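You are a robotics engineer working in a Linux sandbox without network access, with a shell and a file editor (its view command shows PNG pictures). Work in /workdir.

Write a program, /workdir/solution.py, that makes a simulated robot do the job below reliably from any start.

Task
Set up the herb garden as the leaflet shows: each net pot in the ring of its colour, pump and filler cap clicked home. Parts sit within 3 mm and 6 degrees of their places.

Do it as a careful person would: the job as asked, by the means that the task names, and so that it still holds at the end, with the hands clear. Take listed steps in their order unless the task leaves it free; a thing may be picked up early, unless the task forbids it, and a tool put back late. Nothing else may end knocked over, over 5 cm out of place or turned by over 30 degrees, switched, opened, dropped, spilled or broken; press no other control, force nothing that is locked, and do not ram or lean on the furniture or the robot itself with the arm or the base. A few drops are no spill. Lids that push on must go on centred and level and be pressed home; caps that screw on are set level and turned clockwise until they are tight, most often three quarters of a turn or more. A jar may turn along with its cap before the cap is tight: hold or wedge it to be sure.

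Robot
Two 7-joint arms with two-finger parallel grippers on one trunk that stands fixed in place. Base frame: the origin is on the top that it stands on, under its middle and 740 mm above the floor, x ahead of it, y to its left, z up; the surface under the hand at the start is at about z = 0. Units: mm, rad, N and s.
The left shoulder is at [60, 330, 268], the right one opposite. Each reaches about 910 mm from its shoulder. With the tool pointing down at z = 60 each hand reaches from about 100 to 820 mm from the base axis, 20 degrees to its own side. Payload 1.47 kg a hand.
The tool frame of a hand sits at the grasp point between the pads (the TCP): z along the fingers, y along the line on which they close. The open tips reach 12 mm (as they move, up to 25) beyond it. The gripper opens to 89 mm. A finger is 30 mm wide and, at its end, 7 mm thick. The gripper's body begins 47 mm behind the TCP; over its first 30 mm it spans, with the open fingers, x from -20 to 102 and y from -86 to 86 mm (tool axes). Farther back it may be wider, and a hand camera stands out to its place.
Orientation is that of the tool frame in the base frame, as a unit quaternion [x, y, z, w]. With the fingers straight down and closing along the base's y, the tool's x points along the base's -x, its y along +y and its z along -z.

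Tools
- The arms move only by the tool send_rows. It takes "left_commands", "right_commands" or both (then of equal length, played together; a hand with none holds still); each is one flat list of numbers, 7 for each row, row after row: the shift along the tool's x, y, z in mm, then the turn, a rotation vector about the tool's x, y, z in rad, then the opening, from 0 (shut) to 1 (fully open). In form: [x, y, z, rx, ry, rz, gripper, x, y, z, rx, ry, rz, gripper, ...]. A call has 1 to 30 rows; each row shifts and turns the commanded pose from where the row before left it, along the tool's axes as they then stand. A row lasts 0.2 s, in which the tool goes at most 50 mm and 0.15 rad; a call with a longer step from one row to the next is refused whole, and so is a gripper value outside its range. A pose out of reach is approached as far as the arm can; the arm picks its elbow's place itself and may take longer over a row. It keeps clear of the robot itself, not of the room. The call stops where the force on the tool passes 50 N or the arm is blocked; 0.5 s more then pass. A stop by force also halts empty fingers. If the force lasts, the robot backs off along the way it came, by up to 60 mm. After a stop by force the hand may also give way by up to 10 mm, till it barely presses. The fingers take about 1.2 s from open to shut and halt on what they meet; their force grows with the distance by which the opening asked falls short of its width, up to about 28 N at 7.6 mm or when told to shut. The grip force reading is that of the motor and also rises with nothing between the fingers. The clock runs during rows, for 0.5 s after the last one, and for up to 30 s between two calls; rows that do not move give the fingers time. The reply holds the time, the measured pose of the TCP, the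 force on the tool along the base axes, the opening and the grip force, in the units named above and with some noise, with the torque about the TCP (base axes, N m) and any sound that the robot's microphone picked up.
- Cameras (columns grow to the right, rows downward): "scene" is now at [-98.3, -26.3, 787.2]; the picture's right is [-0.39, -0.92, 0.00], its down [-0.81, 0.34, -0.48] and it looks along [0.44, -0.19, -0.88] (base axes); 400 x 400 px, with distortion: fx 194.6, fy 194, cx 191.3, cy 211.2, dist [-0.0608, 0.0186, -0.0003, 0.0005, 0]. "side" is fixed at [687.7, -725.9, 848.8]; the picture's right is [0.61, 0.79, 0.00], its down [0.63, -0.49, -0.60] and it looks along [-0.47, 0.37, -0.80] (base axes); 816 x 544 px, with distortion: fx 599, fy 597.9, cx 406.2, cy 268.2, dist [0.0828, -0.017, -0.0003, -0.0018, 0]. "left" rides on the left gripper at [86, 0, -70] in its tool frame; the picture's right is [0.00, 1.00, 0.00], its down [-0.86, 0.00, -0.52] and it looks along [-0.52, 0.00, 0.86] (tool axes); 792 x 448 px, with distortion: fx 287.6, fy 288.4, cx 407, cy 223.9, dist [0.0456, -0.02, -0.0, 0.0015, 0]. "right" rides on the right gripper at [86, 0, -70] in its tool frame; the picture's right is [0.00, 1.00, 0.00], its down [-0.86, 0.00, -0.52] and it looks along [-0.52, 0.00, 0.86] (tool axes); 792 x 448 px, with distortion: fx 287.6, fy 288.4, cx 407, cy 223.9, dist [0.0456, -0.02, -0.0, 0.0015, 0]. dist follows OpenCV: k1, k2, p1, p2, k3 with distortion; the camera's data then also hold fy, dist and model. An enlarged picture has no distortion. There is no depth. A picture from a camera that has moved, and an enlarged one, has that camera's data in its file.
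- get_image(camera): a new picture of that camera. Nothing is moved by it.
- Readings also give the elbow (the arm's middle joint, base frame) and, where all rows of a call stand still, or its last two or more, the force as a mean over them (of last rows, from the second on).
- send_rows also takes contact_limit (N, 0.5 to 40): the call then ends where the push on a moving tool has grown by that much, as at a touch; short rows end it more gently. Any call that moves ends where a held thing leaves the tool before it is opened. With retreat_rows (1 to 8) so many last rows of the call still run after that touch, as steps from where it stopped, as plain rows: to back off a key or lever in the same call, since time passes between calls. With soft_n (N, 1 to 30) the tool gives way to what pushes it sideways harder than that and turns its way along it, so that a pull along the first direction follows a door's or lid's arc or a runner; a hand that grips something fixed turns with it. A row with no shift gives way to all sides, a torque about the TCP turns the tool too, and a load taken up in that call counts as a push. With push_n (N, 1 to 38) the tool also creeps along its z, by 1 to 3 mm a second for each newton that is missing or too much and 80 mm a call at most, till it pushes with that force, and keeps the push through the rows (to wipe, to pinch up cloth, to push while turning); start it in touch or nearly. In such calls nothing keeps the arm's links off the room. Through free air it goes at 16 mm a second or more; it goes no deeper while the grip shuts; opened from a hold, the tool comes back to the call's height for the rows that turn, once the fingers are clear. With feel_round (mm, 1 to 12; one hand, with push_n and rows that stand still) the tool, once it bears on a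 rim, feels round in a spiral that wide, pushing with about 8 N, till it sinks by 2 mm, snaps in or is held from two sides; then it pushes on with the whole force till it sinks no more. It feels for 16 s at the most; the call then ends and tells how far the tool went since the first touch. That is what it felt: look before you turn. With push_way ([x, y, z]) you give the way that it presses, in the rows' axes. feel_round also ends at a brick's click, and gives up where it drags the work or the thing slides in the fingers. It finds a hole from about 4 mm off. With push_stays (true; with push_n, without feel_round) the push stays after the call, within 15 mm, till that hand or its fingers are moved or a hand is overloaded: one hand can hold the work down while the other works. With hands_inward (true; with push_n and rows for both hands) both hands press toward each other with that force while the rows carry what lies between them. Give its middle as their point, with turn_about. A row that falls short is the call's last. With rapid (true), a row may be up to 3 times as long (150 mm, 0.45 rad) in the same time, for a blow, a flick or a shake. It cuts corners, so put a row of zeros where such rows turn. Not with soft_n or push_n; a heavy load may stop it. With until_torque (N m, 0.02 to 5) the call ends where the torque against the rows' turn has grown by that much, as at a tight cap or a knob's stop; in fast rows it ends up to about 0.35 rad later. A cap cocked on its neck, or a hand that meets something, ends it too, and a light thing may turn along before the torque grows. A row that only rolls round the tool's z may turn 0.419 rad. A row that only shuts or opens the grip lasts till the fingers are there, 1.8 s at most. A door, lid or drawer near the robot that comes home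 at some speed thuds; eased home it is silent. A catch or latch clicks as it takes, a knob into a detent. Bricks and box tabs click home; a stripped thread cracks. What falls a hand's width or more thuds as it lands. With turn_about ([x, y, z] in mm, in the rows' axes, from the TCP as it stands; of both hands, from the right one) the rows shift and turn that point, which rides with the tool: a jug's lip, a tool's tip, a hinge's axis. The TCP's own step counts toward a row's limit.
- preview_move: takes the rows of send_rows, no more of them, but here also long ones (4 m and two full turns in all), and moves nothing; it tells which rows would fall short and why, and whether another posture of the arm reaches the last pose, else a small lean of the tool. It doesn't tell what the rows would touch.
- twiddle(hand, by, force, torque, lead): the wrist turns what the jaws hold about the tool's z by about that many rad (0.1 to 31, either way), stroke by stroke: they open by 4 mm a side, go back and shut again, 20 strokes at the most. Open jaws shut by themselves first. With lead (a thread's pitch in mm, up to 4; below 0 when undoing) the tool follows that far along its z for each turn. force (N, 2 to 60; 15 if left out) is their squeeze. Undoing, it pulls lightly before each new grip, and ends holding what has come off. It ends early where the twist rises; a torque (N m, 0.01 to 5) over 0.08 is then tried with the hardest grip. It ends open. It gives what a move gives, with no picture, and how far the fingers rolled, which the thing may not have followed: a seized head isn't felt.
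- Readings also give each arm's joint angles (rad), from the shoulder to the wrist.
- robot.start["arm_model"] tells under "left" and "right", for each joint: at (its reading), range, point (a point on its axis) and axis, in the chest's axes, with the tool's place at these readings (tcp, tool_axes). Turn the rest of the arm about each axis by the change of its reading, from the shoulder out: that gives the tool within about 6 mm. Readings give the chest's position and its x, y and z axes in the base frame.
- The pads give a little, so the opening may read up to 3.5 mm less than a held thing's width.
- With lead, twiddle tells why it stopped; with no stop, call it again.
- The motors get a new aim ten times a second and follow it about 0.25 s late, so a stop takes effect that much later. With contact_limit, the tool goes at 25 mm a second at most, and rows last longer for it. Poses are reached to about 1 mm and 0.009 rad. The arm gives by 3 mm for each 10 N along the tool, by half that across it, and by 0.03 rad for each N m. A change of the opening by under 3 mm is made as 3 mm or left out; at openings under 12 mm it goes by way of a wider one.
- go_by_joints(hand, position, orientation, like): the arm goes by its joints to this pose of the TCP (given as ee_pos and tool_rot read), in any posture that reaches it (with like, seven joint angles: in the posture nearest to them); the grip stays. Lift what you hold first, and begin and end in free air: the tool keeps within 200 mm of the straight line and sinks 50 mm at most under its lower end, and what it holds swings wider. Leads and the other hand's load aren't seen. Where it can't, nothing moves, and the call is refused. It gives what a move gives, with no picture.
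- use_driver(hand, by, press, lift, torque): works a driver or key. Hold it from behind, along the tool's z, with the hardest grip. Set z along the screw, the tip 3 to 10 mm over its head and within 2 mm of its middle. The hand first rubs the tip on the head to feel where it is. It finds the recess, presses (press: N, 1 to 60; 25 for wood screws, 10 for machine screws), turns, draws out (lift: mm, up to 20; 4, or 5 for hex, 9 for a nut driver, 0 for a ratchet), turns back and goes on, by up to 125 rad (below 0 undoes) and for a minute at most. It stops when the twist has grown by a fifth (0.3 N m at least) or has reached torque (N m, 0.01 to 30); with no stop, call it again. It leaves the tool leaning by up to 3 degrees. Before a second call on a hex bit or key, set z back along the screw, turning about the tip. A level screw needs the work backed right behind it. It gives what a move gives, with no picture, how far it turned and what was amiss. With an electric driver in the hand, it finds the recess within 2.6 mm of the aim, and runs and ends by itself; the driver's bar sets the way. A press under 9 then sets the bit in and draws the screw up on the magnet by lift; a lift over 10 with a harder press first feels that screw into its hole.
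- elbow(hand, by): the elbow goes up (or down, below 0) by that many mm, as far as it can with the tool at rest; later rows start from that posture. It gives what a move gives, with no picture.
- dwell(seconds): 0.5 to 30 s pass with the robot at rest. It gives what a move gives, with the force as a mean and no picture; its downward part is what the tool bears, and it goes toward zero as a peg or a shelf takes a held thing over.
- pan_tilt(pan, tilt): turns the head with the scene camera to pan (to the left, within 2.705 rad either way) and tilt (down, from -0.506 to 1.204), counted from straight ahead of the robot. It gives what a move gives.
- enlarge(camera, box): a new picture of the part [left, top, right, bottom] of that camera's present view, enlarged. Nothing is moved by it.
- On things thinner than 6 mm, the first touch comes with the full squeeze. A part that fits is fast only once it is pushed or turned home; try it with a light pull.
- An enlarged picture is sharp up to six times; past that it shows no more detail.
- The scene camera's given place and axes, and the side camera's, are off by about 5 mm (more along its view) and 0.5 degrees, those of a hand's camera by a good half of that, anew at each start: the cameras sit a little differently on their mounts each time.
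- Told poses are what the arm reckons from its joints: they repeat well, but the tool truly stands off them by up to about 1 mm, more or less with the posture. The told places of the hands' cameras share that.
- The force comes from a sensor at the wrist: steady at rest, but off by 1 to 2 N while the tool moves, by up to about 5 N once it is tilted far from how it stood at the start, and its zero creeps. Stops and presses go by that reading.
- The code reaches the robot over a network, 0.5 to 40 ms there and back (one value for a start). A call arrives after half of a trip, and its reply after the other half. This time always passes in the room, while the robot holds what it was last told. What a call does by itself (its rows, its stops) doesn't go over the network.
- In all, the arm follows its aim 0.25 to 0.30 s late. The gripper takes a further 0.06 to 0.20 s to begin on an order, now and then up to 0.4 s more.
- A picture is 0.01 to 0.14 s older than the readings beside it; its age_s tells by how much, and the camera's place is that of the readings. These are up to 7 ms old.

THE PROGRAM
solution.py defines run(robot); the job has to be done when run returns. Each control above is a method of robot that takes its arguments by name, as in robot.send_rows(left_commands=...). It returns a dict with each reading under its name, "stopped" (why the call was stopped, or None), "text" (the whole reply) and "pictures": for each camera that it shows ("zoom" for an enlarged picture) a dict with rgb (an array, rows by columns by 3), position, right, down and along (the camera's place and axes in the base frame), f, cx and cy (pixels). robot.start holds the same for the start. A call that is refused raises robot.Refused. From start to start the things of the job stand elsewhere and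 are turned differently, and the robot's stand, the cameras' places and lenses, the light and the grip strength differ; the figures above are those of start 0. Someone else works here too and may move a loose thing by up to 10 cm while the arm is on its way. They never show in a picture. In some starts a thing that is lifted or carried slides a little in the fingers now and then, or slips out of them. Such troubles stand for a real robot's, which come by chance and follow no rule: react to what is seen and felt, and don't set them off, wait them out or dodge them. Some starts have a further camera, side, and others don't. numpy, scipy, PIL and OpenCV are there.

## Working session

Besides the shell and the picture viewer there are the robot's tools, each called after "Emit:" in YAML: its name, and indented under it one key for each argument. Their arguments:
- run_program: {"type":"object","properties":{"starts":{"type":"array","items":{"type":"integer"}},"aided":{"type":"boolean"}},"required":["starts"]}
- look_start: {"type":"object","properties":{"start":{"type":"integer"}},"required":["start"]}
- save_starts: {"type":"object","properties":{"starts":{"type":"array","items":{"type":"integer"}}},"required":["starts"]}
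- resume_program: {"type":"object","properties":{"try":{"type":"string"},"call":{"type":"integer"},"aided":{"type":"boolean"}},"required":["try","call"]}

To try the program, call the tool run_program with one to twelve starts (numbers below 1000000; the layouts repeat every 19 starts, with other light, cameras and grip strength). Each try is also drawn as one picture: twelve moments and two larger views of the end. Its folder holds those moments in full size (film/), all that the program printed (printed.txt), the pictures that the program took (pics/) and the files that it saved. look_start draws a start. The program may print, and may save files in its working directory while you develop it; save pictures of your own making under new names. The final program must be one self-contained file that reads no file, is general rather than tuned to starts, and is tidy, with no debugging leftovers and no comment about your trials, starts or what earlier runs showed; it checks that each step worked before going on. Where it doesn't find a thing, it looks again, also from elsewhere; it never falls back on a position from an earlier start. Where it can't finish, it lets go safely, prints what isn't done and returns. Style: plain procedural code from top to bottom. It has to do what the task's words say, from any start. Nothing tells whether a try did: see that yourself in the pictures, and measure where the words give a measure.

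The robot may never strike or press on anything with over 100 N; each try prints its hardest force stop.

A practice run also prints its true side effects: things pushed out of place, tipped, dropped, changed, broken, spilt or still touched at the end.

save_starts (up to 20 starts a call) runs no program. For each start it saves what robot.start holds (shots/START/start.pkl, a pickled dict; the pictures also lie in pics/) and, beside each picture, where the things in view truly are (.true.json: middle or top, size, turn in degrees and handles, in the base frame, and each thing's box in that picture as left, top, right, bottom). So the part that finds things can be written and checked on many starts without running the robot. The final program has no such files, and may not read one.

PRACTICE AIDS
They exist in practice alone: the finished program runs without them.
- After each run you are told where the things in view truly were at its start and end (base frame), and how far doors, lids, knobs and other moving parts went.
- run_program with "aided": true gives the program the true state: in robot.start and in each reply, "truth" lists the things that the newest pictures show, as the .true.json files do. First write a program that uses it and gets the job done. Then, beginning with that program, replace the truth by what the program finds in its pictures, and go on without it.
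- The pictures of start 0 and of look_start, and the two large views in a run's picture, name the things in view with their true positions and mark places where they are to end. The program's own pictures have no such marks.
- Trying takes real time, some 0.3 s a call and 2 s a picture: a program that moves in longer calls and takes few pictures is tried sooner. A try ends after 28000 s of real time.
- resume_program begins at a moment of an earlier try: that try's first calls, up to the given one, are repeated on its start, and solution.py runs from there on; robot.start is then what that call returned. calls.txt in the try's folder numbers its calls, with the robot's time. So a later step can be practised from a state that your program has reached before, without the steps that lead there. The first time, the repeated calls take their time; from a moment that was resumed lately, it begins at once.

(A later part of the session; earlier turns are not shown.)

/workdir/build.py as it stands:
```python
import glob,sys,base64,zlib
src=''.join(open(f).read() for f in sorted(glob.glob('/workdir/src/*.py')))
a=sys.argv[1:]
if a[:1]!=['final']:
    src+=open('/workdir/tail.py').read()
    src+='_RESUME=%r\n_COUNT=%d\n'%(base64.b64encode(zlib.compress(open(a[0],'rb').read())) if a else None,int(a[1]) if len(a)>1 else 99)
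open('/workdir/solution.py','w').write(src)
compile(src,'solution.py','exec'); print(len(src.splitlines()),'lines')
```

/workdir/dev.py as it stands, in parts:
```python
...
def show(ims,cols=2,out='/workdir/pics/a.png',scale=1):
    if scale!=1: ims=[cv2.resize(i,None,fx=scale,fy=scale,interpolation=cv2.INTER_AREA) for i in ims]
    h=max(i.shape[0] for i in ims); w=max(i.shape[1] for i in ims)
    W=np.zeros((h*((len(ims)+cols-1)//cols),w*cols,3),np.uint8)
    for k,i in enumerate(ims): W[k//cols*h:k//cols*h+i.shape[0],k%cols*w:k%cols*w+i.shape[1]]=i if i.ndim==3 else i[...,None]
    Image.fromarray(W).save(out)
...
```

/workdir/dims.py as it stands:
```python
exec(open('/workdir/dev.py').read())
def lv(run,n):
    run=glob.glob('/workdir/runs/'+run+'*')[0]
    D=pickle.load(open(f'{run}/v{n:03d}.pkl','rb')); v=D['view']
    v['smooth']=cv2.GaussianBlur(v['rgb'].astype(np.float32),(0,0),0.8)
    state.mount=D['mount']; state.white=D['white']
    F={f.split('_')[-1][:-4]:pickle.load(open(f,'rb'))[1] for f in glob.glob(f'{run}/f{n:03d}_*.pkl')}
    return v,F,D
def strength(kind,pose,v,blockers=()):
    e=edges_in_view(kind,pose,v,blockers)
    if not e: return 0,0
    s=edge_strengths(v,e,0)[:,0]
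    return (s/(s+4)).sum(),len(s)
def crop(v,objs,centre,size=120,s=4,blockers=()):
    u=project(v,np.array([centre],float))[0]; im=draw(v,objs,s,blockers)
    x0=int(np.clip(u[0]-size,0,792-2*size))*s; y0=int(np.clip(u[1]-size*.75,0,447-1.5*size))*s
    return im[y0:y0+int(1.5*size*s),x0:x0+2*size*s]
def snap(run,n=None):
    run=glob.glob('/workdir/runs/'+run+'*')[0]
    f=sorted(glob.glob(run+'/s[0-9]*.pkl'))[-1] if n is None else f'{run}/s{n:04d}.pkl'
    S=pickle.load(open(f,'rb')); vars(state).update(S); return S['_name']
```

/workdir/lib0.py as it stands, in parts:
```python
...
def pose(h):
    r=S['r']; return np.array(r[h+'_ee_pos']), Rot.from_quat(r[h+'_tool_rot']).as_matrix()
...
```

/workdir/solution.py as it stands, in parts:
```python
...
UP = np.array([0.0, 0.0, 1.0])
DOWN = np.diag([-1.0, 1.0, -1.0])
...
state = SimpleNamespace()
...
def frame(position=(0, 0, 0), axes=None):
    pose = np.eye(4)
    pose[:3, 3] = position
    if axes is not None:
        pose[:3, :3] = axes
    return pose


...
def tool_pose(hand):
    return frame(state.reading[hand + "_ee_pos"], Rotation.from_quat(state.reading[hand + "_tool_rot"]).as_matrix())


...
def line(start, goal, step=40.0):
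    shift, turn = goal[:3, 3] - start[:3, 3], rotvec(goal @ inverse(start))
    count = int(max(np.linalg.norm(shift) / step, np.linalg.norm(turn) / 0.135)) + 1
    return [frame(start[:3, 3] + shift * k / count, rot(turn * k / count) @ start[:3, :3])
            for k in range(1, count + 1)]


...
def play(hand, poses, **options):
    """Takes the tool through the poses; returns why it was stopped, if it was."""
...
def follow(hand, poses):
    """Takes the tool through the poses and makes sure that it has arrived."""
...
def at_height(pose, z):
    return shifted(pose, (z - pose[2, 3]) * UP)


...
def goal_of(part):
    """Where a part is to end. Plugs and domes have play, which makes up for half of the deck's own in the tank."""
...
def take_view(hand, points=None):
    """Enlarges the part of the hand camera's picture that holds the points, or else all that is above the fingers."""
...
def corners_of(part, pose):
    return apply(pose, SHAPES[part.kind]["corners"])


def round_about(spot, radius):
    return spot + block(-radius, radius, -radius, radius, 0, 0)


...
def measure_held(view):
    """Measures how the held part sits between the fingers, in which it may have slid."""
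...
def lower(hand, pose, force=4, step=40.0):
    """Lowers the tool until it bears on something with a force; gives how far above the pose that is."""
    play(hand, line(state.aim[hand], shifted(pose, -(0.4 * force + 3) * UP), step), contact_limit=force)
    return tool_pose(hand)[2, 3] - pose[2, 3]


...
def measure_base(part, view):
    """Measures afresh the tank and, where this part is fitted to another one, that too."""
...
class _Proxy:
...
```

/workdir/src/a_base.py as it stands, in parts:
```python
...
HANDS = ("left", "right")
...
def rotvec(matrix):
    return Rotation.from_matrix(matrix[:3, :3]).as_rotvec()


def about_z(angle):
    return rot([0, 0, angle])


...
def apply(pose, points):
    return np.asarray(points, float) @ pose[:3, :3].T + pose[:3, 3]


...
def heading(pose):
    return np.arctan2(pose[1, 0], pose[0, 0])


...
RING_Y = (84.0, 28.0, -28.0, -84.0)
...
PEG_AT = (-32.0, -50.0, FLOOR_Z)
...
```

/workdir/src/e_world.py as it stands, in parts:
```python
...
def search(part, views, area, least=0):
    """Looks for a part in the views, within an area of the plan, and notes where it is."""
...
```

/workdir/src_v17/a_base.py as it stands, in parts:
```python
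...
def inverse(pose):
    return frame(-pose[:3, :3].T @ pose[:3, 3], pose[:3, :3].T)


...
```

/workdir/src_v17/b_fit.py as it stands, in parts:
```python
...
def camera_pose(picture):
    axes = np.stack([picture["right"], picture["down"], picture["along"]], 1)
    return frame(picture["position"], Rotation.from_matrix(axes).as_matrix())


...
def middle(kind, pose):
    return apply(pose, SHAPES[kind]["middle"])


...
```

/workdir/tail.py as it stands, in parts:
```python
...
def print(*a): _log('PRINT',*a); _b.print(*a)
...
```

```bash
cd /workdir; cat > t26.py <<'E'
exec(open('dims.py').read())
import sys
ims=[]
for n in (36,37,56,60):
    v,F,D=lv('024_start17',n)
    tool=v['tool']; p=F['pump']; t=F['tank']
    print(n,'held in tool',(inverse(tool)@p)[:3,3].round(2),'axis',(inverse(tool)@p)[:3,2].round(3),'tool',tool[:3,3].round(2),'pump',p[:3,3].round(2),'peg',apply(t,PEG_AT).round(2),'f',round(v['f']),v['centre'].round(1))
    ims.append(crop(v,[('pump',p),('tank',t)],apply(p,(0,0,12)),110,4))
show(ims,2) if 0 else cv2.imwrite('pics/a.png',np.vstack([np.hstack(ims[:2]),np.hstack(ims[2:])])[...,::-1])
E
python t26.py; grep -h -A3 "'contact_limit': 36" runs/02[234]*/log.txt | grep -E "lower 36" | sed 's/.*lower/lower/' | awk '{print}' | head -70
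```

```text
36 held in tool [ 1.29 -0.9  36.04] axis [ 0.001 -0.003 -1.   ] tool [224.65 116.67  76.53] pump [226.03 117.53  40.49] peg [225.37 118.27   8.16] f 493 [421.  211.6]
37 held in tool [ 1.17 -0.96 35.91] axis [ 0.007  0.001 -1.   ] tool [223.46 115.27  75.82] pump [224.75 116.27  39.91] peg [225.55 118.47   8.06] f 485 [424.6 218.3]
56 held in tool [ 0.92 -0.91 35.7 ] axis [ 0.002 -0.004 -1.   ] tool [224.54 115.79  78.98] pump [225.6  116.64  43.28] peg [225.77 117.7    8.17] f 485 [418.3 211.8]
60 held in tool [ 0.56 -1.31 35.02] axis [ 0.02  0.02 -1.  ] tool [222.6  114.13  74.86] pump [223.57 114.58  39.83] peg [225.32 117.65   8.33] f 485 [432.8 215.1]
lower 36 1.5 off [ 0.49  0.35 -3.23] F [-0.1, -0.6, 0.9] 
lower 36 1.5 off [ 2.61  0.15 -6.41] F [-9.8, -1.4, 25.8] NOSTOP
lower 36 1.5 off [ 0.51 -1.17 -1.58] F [-1.4, -2.0, -0.1] 
lower 36 1.5 off [ 0.26  1.11 -3.77] F [-4.8, -9.9, 30.3] NOSTOP
lower 36 1.5 off [ 0.71  3.81 -5.41] F [0.7, -1.6, -1.3] 
lower 36 1.5 off [-0.21  0.65 -2.43] F [-1.4, 2.0, 1.3] 
lower 36 1.5 off [ 0.89  2.01 -5.38] F [-1.2, 2.9, 0.1] 
lower 36 1.5 off [ 0.51 -1.34 -1.  ] F [-6.8, 8.9, 28.7] NOSTOP
lower 36 1.5 off [ 2.55 -0.94 -8.48] F [-2.3, 1.6, 24.3] NOSTOP
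lower 36 1.5 off [ 1.01 -0.82 -6.48] F [0.4, -1.5, 2.2] 
lower 36 1.5 off [ 1.15  0.33 -6.68] F [-9.4, -10.2, 29.6] NOSTOP
lower 36 1.5 off [ 0.83 -0.38 -2.61] F [-0.8, -1.6, 1.4] 
lower 36 1.5 off [ 0.97  1.36 -5.34] F [0.9, -0.9, 0.7] 
lower 36 1.5 off [ 1.92  0.16 -3.34] F [-5.3, -12.3, 31.2] NOSTOP
lower 36 1.5 off [ 1.88  1.67 -3.67] F [5.8, -8.6, 32.6] NOSTOP
lower 36 1.5 off [ 0.6  -0.33 -4.  ] F [1.9, -0.6, -3.5] 
lower 36 1.5 off [0.4  0.2  1.21] F [2.2, -0.1, -1.8] 
lower 36 1.5 off [ 0.5  -1.68 -1.46] F [-5.4, 10.6, 28.2] NOSTOP
lower 36 1.5 off [ 0.83 -1.26 -1.32] F [0.5, -2.8, 1.7] 
lower 36 1.5 off [ 2.05  0.28 -8.54] F [-7.7, -5.5, 27.2] NOSTOP
lower 36 1.5 off [ 0.95  0.47 -5.79] F [0.4, 1.0, 1.1] 
lower 36 1.5 off [ 0.99  0.78 -1.5 ] F [0.5, 0.8, 0.2] 
lower 36 1.5 off [ 1.4   1.14 -2.12] F [0.5, 3.6, -0.4] 
lower 36 1.5 off [-0.25  1.07 -1.19] F [-2.7, -0.7, 0.9] 
lower 36 1.5 off [ 2.81  0.8  -7.99] F [-6.2, -7.0, 29.8] NOSTOP
lower 36 1.5 off [ 3.51  1.04 -4.12] F [-8.8, -2.2, 29.9] NOSTOP
lower 36 1.5 off [ 0.8  -0.78 -3.43] F [0.0, -0.2, -1.5] 
lower 36 1.5 off [ 2.84 -0.8  -3.55] F [-0.5, -1.8, 0.7] 
lower 36 1.5 off [ 1.14 -0.41 -5.38] F [-10.2, -10.8, 28.9] NOSTOP
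lower 36 1.5 off [ 0.31 -1.25 -5.93] F [-1.4, -4.5, 3.5] 
lower 36 1.5 off [ 1.95 -0.88 -2.72] F [-2.1, 11.7, 29.8] NOSTOP
lower 36 1.5 off [ 0.8   0.04 -2.7 ] F [0.9, -0.1, -1.1] 
lower 36 1.5 off [ 0.16  0.93 -1.44] F [-1.5, 1.3, 1.2] 
lower 36 1.5 off [ 2.11 -0.12 -9.64] F [-1.5, 12.2, 30.0] NOSTOP
lower 36 1.5 off [ 1.17  2.87 -6.74] F [-9.2, -7.5, 37.1] NOSTOP
lower 36 1.5 off [-0.61 -0.08 -0.96] F [-1.0, -1.5, -1.3] 
lower 36 1.5 off [ 0.92  2.26 -5.35] F [-8.4, -5.8, 26.3] NOSTOP
lower 36 1.5 off [ 2.13  0.63 -8.77] F [-7.1, -4.4, 27.8] NOSTOP
lower 36 1.5 off [ 1.98  0.61 -6.81] F [-12.1, -3.3, 30.5] NOSTOP
```

View /workdir/pics/a.png

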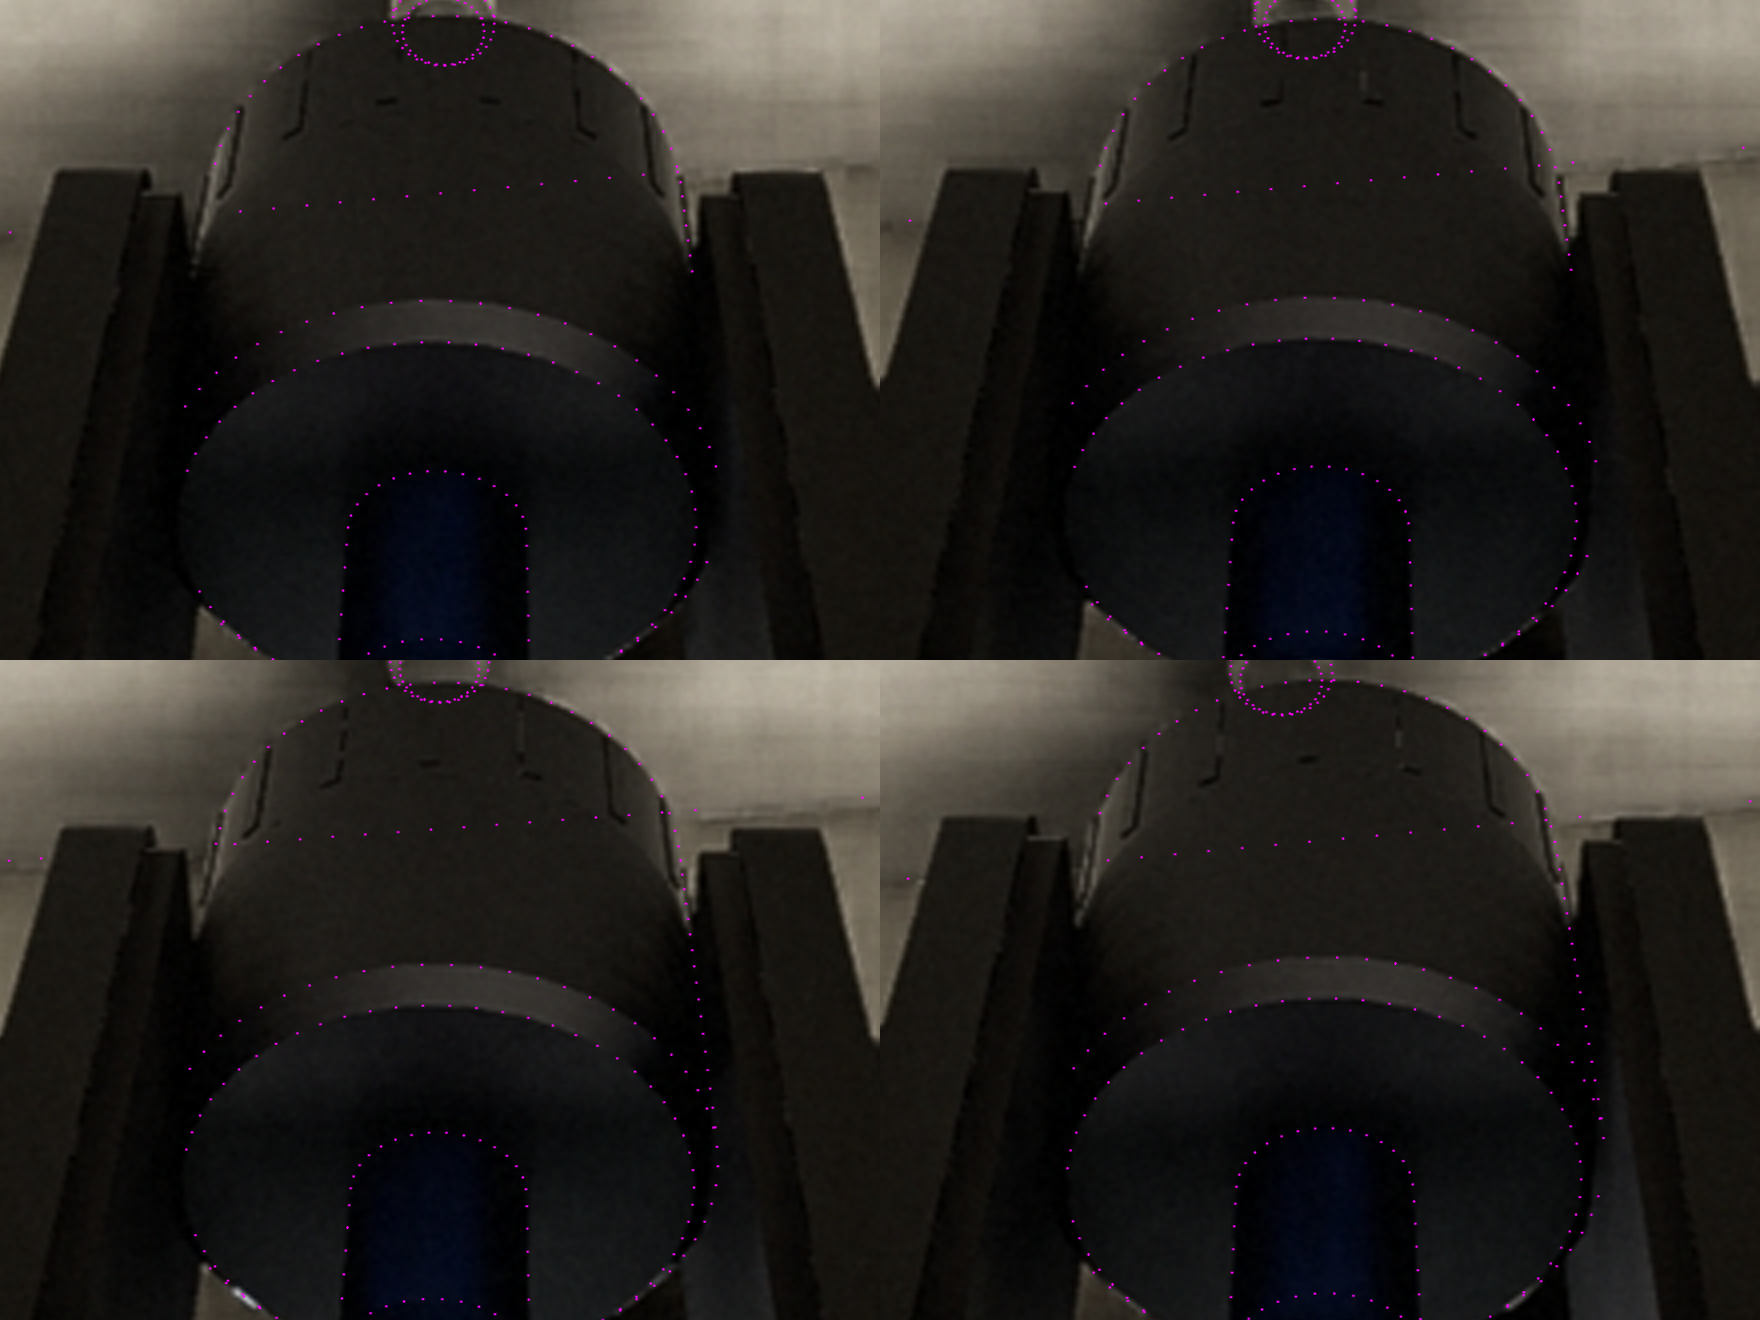

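```bash
cd /workdir; cp -r src src_v24; cat > exp2.py <<'E'
import numpy as np
from scipy.spatial.transform import Rotation
def run(robot):
    g=22/88.8
    r=robot.start
    def rep(tag,r): print(tag,r['time_s'],r['left_ee_pos'],r['left_force'],r['stopped'],[l for l in r['text'].split('\n') if 'heard' in l or 'went' in l or 'felt' in l])
    rep('start',r)
    p0=np.array(r['left_ee_pos']); R=Rotation.from_quat(r['left_tool_rot']).as_matrix()
    def go(d,**k):
        global_d=R.T@np.array(d,float)
        return robot.send_rows(left_commands=[*map(float,global_d),0,0,0,g]+[0,0,0,0,0,0,g],**k)
    for mode in ('feel','soft','push'):
      for off in ((1.5,0),(0,-1.5),(-1,-1.5)):
        r=go((0,0,16)); p=np.array(r['left_ee_pos'])
        r=go((224.6+off[0]-p[0],117.4+off[1]-p[1],58-p[2]))
        r=go((0,0,-10),contact_limit=4); rep(f'{mode} {off} touch',r)
        z=[0,0,0,0,0,0,g]
        if mode=='feel': r=robot.send_rows(left_commands=z*3,push_n=8,feel_round=3)
        if mode=='soft': r=robot.send_rows(left_commands=z*5,push_n=8,soft_n=1)
        if mode=='push': r=robot.send_rows(left_commands=z*5,push_n=12)
        rep('   ->',r)
        if 'snap' in r['text']: return
E
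cp exp2.py solution.py
```

```text
(no output)
```

Emit:
resume_program:
  try: "024_start17"
  call: 162

```text
start 17: the program ran to its end; ended at 270 s after 36 calls; force stops 0; side effects: herb pump is still touched; picture: runs/025_start17/film.png
truly, at the start (base frame, mm): red level float middle [303.0, -41.0, 43.0], turned 89.0 degrees; planting deck middle [221.0, 475.0, 32.0], turned -90.0 degrees; green net pot middle [119.0, -167.0, 22.0], turned -12.0 degrees; seed plug middle [345.0, -26.0, 35.0], turned -90.0 degrees; clear dome middle [280.0, -100.0, 26.0], turned -16.0 degrees; purple net pot middle [150.0, 243.0, 22.0], turned -102.0 degrees; seed plug middle [371.0, -94.0, 35.0], turned 163.0 degrees; clear dome middle [438.0, -205.0, 26.0], turned 0.0 degrees; yellow net pot middle [163.0, -244.0, 30.0], turned 38.0 degrees; seed plug middle [361.0, -149.0, 35.0], turned 19.0 degrees; clear dome middle [280.0, -189.0, 26.0], turned -1.0 degrees; orange net pot middle [123.0, -84.0, 17.0], turned -118.0 degrees; seed plug middle [404.0, -276.0, 35.0], turned 19.0 degrees; clear dome middle [270.0, -254.0, 26.0], turned -90.0 degrees; lamp post middle [417.0, 376.0, 93.0], turned -90.0 degrees; grow lamp middle [414.0, 503.0, 27.0], turned -141.0 degrees
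truly, at the end (base frame, mm): red level float middle [226.0, 271.0, 43.0], turned 166.0 degrees; planting deck middle [221.0, 475.0, 32.0], turned -90.0 degrees; green net pot middle [119.0, -167.0, 22.0], turned -12.0 degrees; seed plug middle [345.0, -26.0, 35.0], turned -90.0 degrees; clear dome middle [280.0, -100.0, 26.0], turned -16.0 degrees; purple net pot middle [150.0, 243.0, 22.0], turned -102.0 degrees; seed plug middle [371.0, -94.0, 35.0], turned 163.0 degrees; clear dome middle [438.0, -205.0, 26.0], turned 0.0 degrees; yellow net pot middle [163.0, -244.0, 30.0], turned 38.0 degrees; seed plug middle [361.0, -149.0, 35.0], turned 19.0 degrees; clear dome middle [280.0, -189.0, 26.0], turned -1.0 degrees; orange net pot middle [123.0, -84.0, 17.0], turned -118.0 degrees; seed plug middle [404.0, -276.0, 35.0], turned 19.0 degrees; clear dome middle [270.0, -254.0, 26.0], turned -90.0 degrees; lamp post middle [417.0, 376.0, 93.0], turned -90.0 degrees; grow lamp middle [414.0, 503.0, 27.0], turned -141.0 degrees
he commanded pose now lies on the row's line, as far along as the tool got []
   -> 234.0 [224.1, 120.5, 45.7] [0.2, 0.1, 0.4] stopped in row 3 (left hand): it sank and bears again, or is held from two sides; the commanded pose is now the measured one ['the left tool went since the first touch: [-1.7, 5.1, -7.3]']
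feel (-1, -1.5) touch 237.0 [224.3, 116.0, 52.8] [0.7, 0.3, 0.5] stopped in row 2 (left hand): the force on the tool changed by as much as was asked; the commanded pose now lies on the row's line, as far along as the tool got []
   -> 242.5 [223.1, 120.6, 45.3] [0.1, 0.1, 1.1] stopped in row 3 (left hand): it sank and bears again, or is held from two sides; the commanded pose is now the measured one ['the left tool went since the first touch: [-1.1, 4.8, -7.6]']
soft (1.5, 0) touch 245.5 [226.1, 117.2, 52.3] [0.2, 0.6, 0.9] stopped in row 2 (left hand): the force on the tool changed by as much as was asked; the commanded pose now lies on the row's line, as far along as the tool got []
   -> 247.1 [226.9, 115.6, 52.4] [0.7, 2.1, 8.6] None []
soft (0, -1.5) touch 250.1 [225.1, 116.1, 52.3] [0.2, 0.6, 0.4] stopped in row 2 (left hand): the force on the tool changed by as much as was asked; the commanded pose now lies on the row's line, as far along as the tool got []
   -> 251.6 [225.1, 115.6, 52.3] [0.8, 1.7, 8.3] None []
soft (-1, -1.5) touch 254.7 [223.8, 116.5, 52.2] [0.3, 0.2, 0.1] stopped in row 2 (left hand): the force on the tool changed by as much as was asked; the commanded pose now lies on the row's line, as far along as the tool got []
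   -> 256.2 [224.0, 115.8, 52.3] [0.5, 1.8, 8.2] None []
push (1.5, 0) touch 259.3 [226.3, 116.3, 52.1] [0.2, 0.1, -0.8] stopped in row 2 (left hand): the force on the tool changed by as much as was asked; the commanded pose now lies on the row's line, as far along as the tool got []
   -> 260.9 [227.1, 115.4, 52.0] [-2.8, 1.6, 12.5] None []
push (0, -1.5) touch 263.9 [224.3, 115.3, 52.2] [0.0, 0.6, 0.4] stopped in row 2 (left hand): the force on the tool changed by as much as was asked; the commanded pose now lies on the row's line, as far along as the tool got []
   -> 265.4 [225.4, 114.2, 52.4] [-0.8, 2.6, 11.7] None []
push (-1, -1.5) touch 268.5 [224.6, 115.4, 52.1] [0.0, 0.1, 0.3] stopped in row 2 (left hand): the force on the tool changed by as much as was asked; the commanded pose now lies on the row's line, as far along as the tool got []
   -> 270.0 [225.7, 114.5, 51.9] [-1.3, 2.5, 11.8] None []
```

```bash
cd /workdir; python build.py runs/024_start17/s0123.pkl 1; cat >> solution.py <<'E'
def run(robot):
    import base64,zlib
    robot=_Proxy(robot)
    S=_pk.loads(zlib.decompress(base64.b64decode(_RESUME))); name=S.pop('_name'); _D.n=S.pop('_n'); _D.calls=S.pop('_calls'); lens=S.pop('_lens')
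    rd=dict(robot.start); robot.start=dict(rd,pictures={h:dict(l,rgb=np.zeros(l['rgb'],np.uint8)) for h,l in lens.items()})
    vars(state).update(S); state.robot,state.reading=robot,rd
    hand='left'; part=state.parts['pump']; state.aim[hand]=tool_pose(hand); state.opening[hand]=22/88.8
    state.held=SimpleNamespace(hand=hand,part=part,pose=frame((1.2,-.9,36),DOWN),width=32)
    base=tool_pose(hand)
    def look(tag):
        view = take_view(hand, np.vstack([corners_of(part, tool_pose(hand) @ state.held.pose), round_about(goal_of(part)[:3, 3] + 10 * UP, 60)]))
        measure_held(view); measure_base(part,view)
        _b.print(tag,'tool',view['tool'][:3,3].round(1),'held',state.held.pose[:3,3].round(1),'pump',part.pose[:3,3].round(1),'peg',goal_of(part)[:3,3].round(1),state.reading['left_force'])
    for z in (57,76,110,76,57):
        follow(hand,line(state.aim[hand],at_height(base,z))); look(z)
    lower(hand,at_height(base,44)); look('touch')
    play(hand,[state.aim[hand]]*3,push_n=8,feel_round=3); _b.print(state.reading['text'][-200:]); look('in')
    follow(hand,line(state.aim[hand],at_height(state.aim[hand],57))); look('up')
    follow(hand,line(state.aim[hand],at_height(state.aim[hand],76))); look('up')
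E
```

```text
1802 lines
```

Emit:
resume_program:
  try: "024_start17"
  call: 162
  aided: true

```text
start 17: the program ran to its end; ended at 231 s after 18 calls; force stops 0; side effects: herb pump is still touched; picture: runs/026_start17/film.png
truly, at the start (base frame, mm): red level float middle [303.0, -41.0, 43.0], turned 89.0 degrees; planting deck middle [221.0, 475.0, 32.0], turned -90.0 degrees; green net pot middle [119.0, -167.0, 22.0], turned -12.0 degrees; seed plug middle [345.0, -26.0, 35.0], turned -90.0 degrees; clear dome middle [280.0, -100.0, 26.0], turned -16.0 degrees; purple net pot middle [150.0, 243.0, 22.0], turned -102.0 degrees; seed plug middle [371.0, -94.0, 35.0], turned 163.0 degrees; clear dome middle [438.0, -205.0, 26.0], turned 0.0 degrees; yellow net pot middle [163.0, -244.0, 30.0], turned 38.0 degrees; seed plug middle [361.0, -149.0, 35.0], turned 19.0 degrees; clear dome middle [280.0, -189.0, 26.0], turned -1.0 degrees; orange net pot middle [123.0, -84.0, 17.0], turned -118.0 degrees; seed plug middle [404.0, -276.0, 35.0], turned 19.0 degrees; clear dome middle [270.0, -254.0, 26.0], turned -90.0 degrees; lamp post middle [417.0, 376.0, 93.0], turned -90.0 degrees; grow lamp middle [414.0, 503.0, 27.0], turned -141.0 degrees
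truly, at the end (base frame, mm): red level float middle [225.0, 271.0, 43.0], turned 167.0 degrees; planting deck middle [221.0, 475.0, 32.0], turned -90.0 degrees; green net pot middle [119.0, -167.0, 22.0], turned -12.0 degrees; seed plug middle [345.0, -26.0, 35.0], turned -90.0 degrees; clear dome middle [280.0, -100.0, 26.0], turned -16.0 degrees; purple net pot middle [150.0, 243.0, 22.0], turned -102.0 degrees; seed plug middle [371.0, -94.0, 35.0], turned 163.0 degrees; clear dome middle [438.0, -205.0, 26.0], turned 0.0 degrees; yellow net pot middle [163.0, -244.0, 30.0], turned 38.0 degrees; seed plug middle [361.0, -149.0, 35.0], turned 19.0 degrees; clear dome middle [280.0, -189.0, 26.0], turned -1.0 degrees; orange net pot middle [123.0, -84.0, 17.0], turned -118.0 degrees; seed plug middle [404.0, -276.0, 35.0], turned 19.0 degrees; clear dome middle [270.0, -254.0, 26.0], turned -90.0 degrees; lamp post middle [417.0, 376.0, 93.0], turned -90.0 degrees; grow lamp middle [414.0, 503.0, 27.0], turned -141.0 degrees
57 tool [224.6 115.3  57.3] held [ 1.3 -1.1 35.9] pump [226.  116.4  21.4] peg [225.4 118.8   8.6] [0.2, 0.1, -0.7]
76 tool [224.1 114.5  76.5] held [ 1.2 -0.9 35.9] pump [225.4 115.4  40.6] peg [225.4 118.3   8.3] [0.2, 0.1, -0.4]
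110 tool [224.9 116.  110.3] held [ 1.1 -1.  36. ] pump [226.1 116.9  74.3] peg [225.5 118.3   8. ] [0.1, 0.0, -0.6]
76 tool [224.5 115.3  75.6] held [ 1.3 -1.  35.8] pump [225.9 116.3  39.8] peg [225.3 118.5   8.3] [0.0, 0.1, -0.4]
57 tool [224.5 115.4  56.7] held [ 1.4 -1.  35.8] pump [226.  116.4  20.8] peg [225.2 118.7   8.7] [0.3, 0.0, -0.6]
touch tool [225.  114.1  53.2] held [ 1.2 -1.2 35.7] pump [226.3 115.3  17.5] peg [225.2 118.6   8.7] [-0.1, -0.2, 0.6]
0.0, 0.0], [0.0, 1.0, 0.0], [0.0, 0.0, 1.0]]
head pan, tilt: [0.276, 1.096]
stopped in row 3 (left hand): it sank and bears again, or is held from two sides; the commanded pose is now the measured one
in tool [223.3 117.6  45.8] held [ 1.7 -1.1 35.5] pump [225.1 118.4  10.3] peg [225.  118.5   9. ] [0.7, 0.6, 2.7]
up tool [223.4 118.1  56.8] held [ 1.5 -1.1 35.6] pump [225.1 118.9  21.3] peg [224.8 119.    8.6] [0.0, 0.1, -0.3]
up tool [223.1 118.1  76.3] held [ 1.3 -1.  35.7] pump [224.5 118.8  40.6] peg [225.  118.7   8.4] [0.1, 0.1, -0.7]
```

```bash
cd /workdir; cat > solution.py <<'E'
import numpy as np
from scipy.spatial.transform import Rotation
def run(robot):
    g=22/88.8
    r=robot.start
    R=Rotation.from_quat(r['left_tool_rot']).as_matrix()
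    def go(d,n=1,g=g,**k):
        return np.array(robot.send_rows(left_commands=[*map(float,R.T@np.array(d,float)),0,0,0,g]+[0,0,0,0,0,0,g]*n,**k)['left_ee_pos'])
    p=go((0,0,40))
    for tag,d,n,k in (('zero',(0,0,0),1,{}),('0.3y',(0,.3,0),1,{}),('zero',(0,0,0),0,{}),('-.3x',(-.3,0,0),1,{}),('1z',(0,0,-1),1,{}),('3z',(0,0,3),1,{}),('3zc',(0,0,-3),0,dict(contact_limit=4)),('10z',(0,0,10),1,{})):
        p0=p; out=[]
        for i in range(7):
            p=go(d,n,**k); out.append(p-p0-np.array(d)*(i+1))
        print(tag,*[' '.join('%.1f'%x for x in c)+' |' for c in np.array(out).T])
E
```

```text
(no output)
```

Emit:
resume_program:
  try: "024_start17"
  call: 162

```text
start 17: the program ran to its end; ended at 269 s after 57 calls; force stops 0; side effects: herb pump is still touched; picture: runs/027_start17/film.png
truly, at the start (base frame, mm): red level float middle [303.0, -41.0, 43.0], turned 89.0 degrees; planting deck middle [221.0, 475.0, 32.0], turned -90.0 degrees; green net pot middle [119.0, -167.0, 22.0], turned -12.0 degrees; seed plug middle [345.0, -26.0, 35.0], turned -90.0 degrees; clear dome middle [280.0, -100.0, 26.0], turned -16.0 degrees; purple net pot middle [150.0, 243.0, 22.0], turned -102.0 degrees; seed plug middle [371.0, -94.0, 35.0], turned 163.0 degrees; clear dome middle [438.0, -205.0, 26.0], turned 0.0 degrees; yellow net pot middle [163.0, -244.0, 30.0], turned 38.0 degrees; seed plug middle [361.0, -149.0, 35.0], turned 19.0 degrees; clear dome middle [280.0, -189.0, 26.0], turned -1.0 degrees; orange net pot middle [123.0, -84.0, 17.0], turned -118.0 degrees; seed plug middle [404.0, -276.0, 35.0], turned 19.0 degrees; clear dome middle [270.0, -254.0, 26.0], turned -90.0 degrees; lamp post middle [417.0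, 376.0, 93.0], turned -90.0 degrees; grow lamp middle [414.0, 503.0, 27.0], turned -141.0 degrees
truly, at the end (base frame, mm): red level float middle [226.0, 270.0, 43.0], turned 167.0 degrees; planting deck middle [221.0, 475.0, 32.0], turned -90.0 degrees; green net pot middle [119.0, -167.0, 22.0], turned -12.0 degrees; seed plug middle [345.0, -26.0, 35.0], turned -90.0 degrees; clear dome middle [280.0, -100.0, 26.0], turned -16.0 degrees; purple net pot middle [150.0, 243.0, 22.0], turned -102.0 degrees; seed plug middle [371.0, -94.0, 35.0], turned 163.0 degrees; clear dome middle [438.0, -205.0, 26.0], turned 0.0 degrees; yellow net pot middle [163.0, -244.0, 30.0], turned 38.0 degrees; seed plug middle [361.0, -149.0, 35.0], turned 19.0 degrees; clear dome middle [280.0, -189.0, 26.0], turned -1.0 degrees; orange net pot middle [123.0, -84.0, 17.0], turned -118.0 degrees; seed plug middle [404.0, -276.0, 35.0], turned 19.0 degrees; clear dome middle [270.0, -254.0, 26.0], turned -90.0 degrees; lamp post middle [417.0, 376.0, 93.0], turned -90.0 degrees; grow lamp middle [414.0, 503.0, 27.0], turned -141.0 degrees
zero -0.2 -0.2 -0.2 -0.2 -0.2 -0.2 -0.2 | 0.0 0.0 0.0 0.0 0.0 0.0 0.0 | -0.2 -0.2 -0.2 -0.2 -0.2 -0.2 -0.1 |
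0.3y 0.0 0.0 0.0 -0.2 -0.2 -0.2 -0.2 | -0.3 -0.6 -0.9 -0.2 -0.5 -0.8 -1.2 | -0.1 -0.1 0.0 -0.3 -0.3 -0.3 -0.3 |
zero 0.0 0.0 0.0 0.0 0.0 0.0 0.0 | 0.1 0.1 0.0 0.1 0.0 0.1 0.0 | 0.0 0.0 0.0 0.0 0.0 0.0 0.0 |
-.3x 0.3 0.5 0.8 1.1 0.3 0.6 0.9 | 0.0 0.9 0.9 0.9 0.7 0.6 0.6 | 0.0 -0.2 -0.2 -0.2 -0.4 -0.4 -0.4 |
1z -0.2 -0.2 -0.4 -0.2 -0.2 -0.7 -0.5 | 0.3 0.3 0.4 0.3 0.4 0.6 0.7 | -0.2 0.6 0.1 -0.1 0.7 0.1 0.0 |
3z -0.1 0.0 0.0 0.0 -0.1 -0.3 -0.5 | 0.0 -0.1 -0.2 -1.0 -0.6 -0.5 -0.7 | 0.0 0.2 0.2 -0.1 0.3 0.0 -0.1 |
3zc 0.5 0.5 0.2 0.5 0.9 0.7 0.6 | 0.1 0.1 0.8 0.5 0.3 0.4 0.2 | 0.3 0.5 0.0 0.5 0.2 0.2 0.4 |
10z -0.2 -0.2 0.0 -0.6 -0.3 -0.3 -0.4 | 0.4 0.5 0.4 0.8 0.3 0.9 1.3 | 0.1 0.2 0.3 0.4 0.2 0.3 -0.4 |
```

```bash
cd /workdir; cat > t27.py <<'E'
exec(open('dims.py').read())
import sys,re
np.set_printoptions(suppress=True,linewidth=200,precision=1,floatmode='fixed',sign=' ')
kind=sys.argv[1]; ALL=[]
for run in sorted(sum((glob.glob('runs/'+a+'*') for a in sys.argv[2:]),[])):
    L=open(run+'/log.txt').read().split('\n'); cur=None; rows=[]; last=None
    for i,l in enumerate(L):
        if '== install' in l: cur=l.split('install ')[1]
        m=re.search(r'v(\d+) in hand e([\d.]+) d \[(.*?)\] ',l)
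        if m and kind in cur and 'tank' in L[i+1]: last=dict(n=int(m[1]),d=np.array([float(x) for x in m[3].split()]))
        m=re.search(r'lower.* off \[(.*?)\]',l)
        if m and last: last['off']=np.array([float(x) for x in m[1].split()])
        m=re.search(r'v(\d+) deck',l)
        if m and last: last['m']=int(m[1])
        m=re.search(r'seated (.*) (True|False) \[(.*?)\]',l)
        if m and kind in m[1] and last and 'off' in last:
            def load(n):
                D=pickle.load(open(f'{run}/v{n:03d}.pkl','rb')); F={f.split('_')[-1][:-4]:pickle.load(open(f,'rb'))[1] for f in glob.glob(f'{run}/f{n:03d}_*.pkl')}
                T=D['truth']; T=T.get('things') if isinstance(T,dict) else T
                def true(k):
                    c=[np.array(t['centre']) for t in T or [] if t['name'].endswith(k)]
                    return min(c,key=lambda x:np.linalg.norm(x-middle(k,F[k]))) if c else np.full(3,np.nan)
                return D,F,true
            D,F,true=load(last['n']); D2,F2,true2=load(last['m']); R=D['view']['tool'][:3,:3]
            held=middle(kind,inverse(D['view']['tool'])@F[kind])
            rel=(middle(kind,F[kind])-true(kind))-(middle('deck',F['deck'])-true('deck'))
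            t=true2(kind)-true2('deck'); t=about_z(-heading(F2['deck']))@t; y=min(RING_Y,key=lambda y:abs(y-t[1])); t=about_z(heading(F2['deck']))@(t-[18,y,t[2]])
            o=np.array([float(x) for x in m[3].split()]); half=(F2['deck']-F2['tank'])[:3,3]/2
            rows.append((D['view']['hand'][0],np.r_[held[:2],last['d'][:2],(R.T@rel)[:2],(R.T@last['off'])[:2],(R.T@(o-half))[:2],(R.T@t)[:2],(R.T@half)[:2]])); last=None
    for h in 'lr':
        a=np.array([r for hh,r in rows if hh==h])
        if len(a): ALL.append(np.nanmean(a,0)); m=ALL[-1]; print(run[-10:],h,len(a),'held',m[:2],'d',m[2:4],'relerr',m[4:6],'miss',m[6:8],'seen',m[8:10],'true',m[10:12],'half',m[12:14])
A=np.array(ALL); print('mean',np.nanmean(A,0)); print('sd  ',np.nanstd(A,0))
E
python t27.py plug 024 023; python t27.py dome 024 023
```

```text
023_start1 r 4 held [ 0.8  0.9] d [ 0.2  0.9] relerr [-1.4  0.3] miss [ 0.4  0.3] seen [-0.7 -0.5] true [ 0.7 -0.4] half [ 0.4  0.0]
23_start11 l 3 held [-1.4  1.3] d [-1.6  1.1] relerr [-0.5 -0.4] miss [ 0.2  0.2] seen [-0.1 -0.6] true [ 0.4 -1.6] half [ 0.0 -0.7]
23_start11 r 1 held [-1.5  0.9] d [-1.4  0.8] relerr [-0.7 -0.2] miss [ 0.2  0.0] seen [-0.0 -0.3] true [ 0.8 -0.6] half [ 0.6 -0.2]
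023_start5 r 4 held [ 0.6  0.3] d [ 0.7  0.2] relerr [-0.9 -0.7] miss [ 0.4 -0.1] seen [-0.5 -0.3] true [-0.1 -0.3] half [-0.4 -0.5]
023_start6 r 4 held [-0.5  0.8] d [-0.5  0.8] relerr [-0.6 -0.2] miss [-0.0  0.2] seen [-0.3 -1.1] true [ 1.1 -1.1] half [ 0.3  0.1]
023_start7 r 4 held [-0.3  0.9] d [-0.0  0.6] relerr [-0.9  0.4] miss [ 0.4  0.1] seen [-1.0 -1.0] true [ 0.4 -1.4] half [ 0.5 -0.2]
023_start8 r 4 held [-2.6 -0.0] d [-2.3 -0.6] relerr [-1.3  0.2] miss [ 0.3  0.1] seen [ 0.3  0.6] true [ 1.6  0.7] half [ 0.3 -0.0]
023_start9 r 4 held [ 0.4 -1.1] d [ 0.5 -1.2] relerr [-0.9 -0.2] miss [ 0.3 -0.1] seen [-1.0  0.7] true [-0.9  1.1] half [-0.8 -0.1]
24_start10 l 2 held [-2.6 -0.5] d [-2.2 -0.4] relerr [-1.0  0.6] miss [ 0.3 -0.2] seen [ 0.7  0.6] true [ 1.9  0.7] half [ 0.4 -0.2]
24_start10 r 2 held [-2.3 -0.4] d [-2.1 -0.5] relerr [-0.7  0.5] miss [ 0.2 -0.1] seen [-0.2  1.6] true [ 1.1  1.2] half [ 0.2  0.3]
24_start12 r 4 held [-0.4 -0.2] d [-0.3 -0.8] relerr [-2.0 -0.0] miss [-0.2 -0.1] seen [-0.9  0.3] true [-0.0  0.5] half [-0.2 -0.1]
24_start13 r 4 held [ 0.9  0.9] d [ 0.3  1.0] relerr [-1.0  0.1] miss [ 0.5  0.1] seen [ 0.1 -0.8] true [ 0.9 -0.8] half [-0.3 -0.7]
24_start14 r 4 held [-2.1  0.9] d [-2.0  1.1] relerr [-1.4 -0.3] miss [-0.0  0.2] seen [ 0.7 -0.5] true [ 2.1 -0.5] half [ 0.7  0.1]
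24_start15 r 4 held [ 0.7  0.3] d [ 0.7  0.4] relerr [-1.1 -0.1] miss [ 0.3  0.0] seen [-0.5 -0.5] true [-0.1 -0.8] half [-0.4 -0.4]
24_start16 r 4 held [ 0.7 -0.4] d [ 0.6 -1.0] relerr [-0.8 -0.2] miss [ 0.1 -0.1] seen [-1.3  0.4] true [-0.2  0.6] half [-0.5  0.0]
24_start17 l 3 held [-1.6 -1.5] d [-1.5 -1.2] relerr [-0.5 -0.3] miss [ 0.5 -0.2] seen [ 0.1  1.4] true [ 1.1  1.4] half [ 0.7  0.3]
24_start17 r 1 held [-1.5 -1.4] d [-1.0 -1.3] relerr [-2.5  0.1] miss [ 0.3  0.7] seen [ 0.4  1.5] true [ 1.5  1.0] half [-0.1  0.4]
24_start18 r 4 held [-1.7 -0.6] d [-1.7 -0.6] relerr [-1.0 -0.6] miss [ 0.3 -0.1] seen [-0.1  0.8] true [ 1.1  1.3] half [ 0.3  0.3]
024_start8 r 4 held [-2.0 -0.6] d [-1.9 -0.3] relerr [-0.9  0.2] miss [ 0.3 -0.1] seen [ 0.6  0.8] true [ 1.3  0.8] half [ 0.3  0.1]
mean [-0.9  0.0 -0.8 -0.1 -1.0 -0.0  0.3  0.0 -0.2  0.2  0.8  0.1  0.1 -0.1]
sd   [ 1.2  0.8  1.1  0.8  0.5  0.3  0.2  0.2  0.6  0.8  0.8  0.9  0.4  0.3]
023_start1 r 4 held [ 0.2  1.0] d [ 0.5  1.4] relerr [-0.2  0.6] miss [ 0.2 -0.1] seen [-0.3 -1.3] true [ 0.3 -1.5] half [ 0.4 -0.0]
23_start11 l 4 held [-0.4  0.7] d [-0.3  0.5] relerr [-0.2  0.2] miss [ 0.2  0.4] seen [ 0.5 -0.8] true [ 0.8 -1.1] half [ 0.4 -0.5]
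23_start11 r 1 held [-1.6  0.6] d [-1.5  1.0] relerr [-1.3  0.4] miss [ 0.0 -0.4] seen [ 0.6 -0.3] true [ 0.9 -0.5] half [ 0.6  0.1]
023_start5 r 4 held [ 0.3  0.2] d [ 0.9  0.1] relerr [-0.2 -0.7] miss [ 0.0  0.2] seen [-0.5 -0.4] true [-0.8 -0.6] half [-0.4 -0.4]
023_start6 r 4 held [ 0.6  0.5] d [ 0.3  0.2] relerr [-0.4 -0.4] miss [ 0.4 -0.1] seen [ 0.7 -0.8] true [ 1.2 -0.8] half [ 0.3 -0.1]
023_start7 r 5 held [ 0.4  0.6] d [ 0.8  0.3] relerr [-0.5  0.1] miss [ 0.1  0.1] seen [ 1.5 -1.2] true [ 1.0 -1.1] half [-0.9  0.1]
023_start8 r 4 held [-1.5 -0.3] d [-1.4 -0.5] relerr [-0.4  0.2] miss [-0.1  0.0] seen [ 0.5  1.0] true [ 0.7  1.3] half [ 0.3  0.2]
023_start9 r 4 held [ 0.7 -0.8] d [ 0.9 -0.3] relerr [-0.2 -0.1] miss [ 0.4 -0.0] seen [-0.6  0.7] true [-1.3  0.7] half [-0.7 -0.3]
24_start10 l 4 held [-1.6 -0.8] d [-1.4 -0.7] relerr [-0.3  0.2] miss [ 0.2 -0.2] seen [ 1.3 -0.1] true [ 1.5 -0.4] half [ 0.6 -0.1]
24_start10 r 1 held [-1.6  0.0] d [-1.9 -0.3] relerr [-0.3  0.3] miss [-0.2 -0.1] seen [ 1.3  0.7] true [ 1.3  0.3] half [-0.1  0.6]
24_start12 r 4 held [ 0.3 -0.1] d [ 0.6 -0.1] relerr [-0.1 -0.0] miss [ 0.0 -0.2] seen [-0.9 -0.2] true [-0.5 -0.6] half [ 0.1 -0.0]
24_start13 r 4 held [ 0.8  0.7] d [ 0.7  1.3] relerr [-0.3 -0.3] miss [ 0.0  0.2] seen [ 0.5 -0.7] true [ 0.7 -0.5] half [-0.0 -0.6]
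24_start14 r 4 held [-1.4  0.9] d [-1.5  0.9] relerr [-0.5  0.0] miss [ 0.2  0.2] seen [ 1.2 -0.6] true [ 2.0 -0.5] half [ 0.6  0.2]
24_start15 r 4 held [ 0.8  0.1] d [ 1.0  0.2] relerr [-0.3  0.2] miss [ 0.0  0.2] seen [-0.0 -0.2] true [-0.1 -0.3] half [-0.2 -0.5]
24_start16 r 4 held [ 0.5 -0.6] d [ 0.8 -0.6] relerr [-1.1 -0.5] miss [-0.1  0.0] seen [-0.4  0.5] true [-0.1  0.2] half [-0.5  0.0]
24_start17 r 4 held [ 0.2 -1.1] d [ 0.2 -0.8] relerr [ 0.0  0.4] miss [ 0.1 -0.2] seen [-0.3  0.7] true [-0.4  0.6] half [-0.3  0.6]
24_start18 r 5 held [-1.1 -0.5] d [-1.3 -0.4] relerr [-0.5 -0.4] miss [ 0.1 -0.0] seen [ 0.8  0.7] true [ 0.7  1.1] half [ 0.1  0.4]
024_start8 r 5 held [-1.9 -0.4] d [-1.5 -0.8] relerr [-0.3  0.3] miss [ 0.2  0.2] seen [ 1.0  1.3] true [ 0.9  0.8] half [ 0.3  0.3]
mean [-0.4  0.0 -0.2  0.1 -0.4  0.0  0.1  0.0  0.4 -0.1  0.5 -0.1  0.0 -0.0]
sd   [ 1.0  0.6  1.1  0.7  0.3  0.3  0.1  0.2  0.7  0.8  0.8  0.8  0.4  0.3]
```

```bash
cd /workdir; python build.py final; cat >> solution.py <<'E'
def run(robot):
    np.set_printoptions(suppress=True,precision=2)
    state.robot,state.reading=robot,robot.start
    def rep(tag,hand,pic):
        c=inverse(tool_pose(hand))@camera_pose(pic); print(tag,hand,c[:3,3],rotvec(c)*1000,pic['f'],pic['cx'],pic['cy'])
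    for hand in HANDS:
        rep('start',hand,robot.start['pictures'][hand])
        r=robot.get_image(camera=hand); rep('image',hand,r['pictures'][hand])
        r=robot.enlarge(camera=hand,box=[200,0,600,226]); rep('zoom',hand,r['pictures']['zoom'])
        r=robot.enlarge(camera=hand,box=[100,100,500,326]); rep('zoom',hand,r['pictures']['zoom'])
        state.reading=robot.send_rows(**{hand+'_commands':[0,0,-10,0,0,.1,1]*3})
        r=robot.get_image(camera=hand); rep('image',hand,r['pictures'][hand])
        r=robot.enlarge(camera=hand,box=[200,0,600,226]); rep('zoom',hand,r['pictures']['zoom'])
        print([k for k in r], [k for k in r['pictures']['zoom']])
E
```

```text
1712 lines
```

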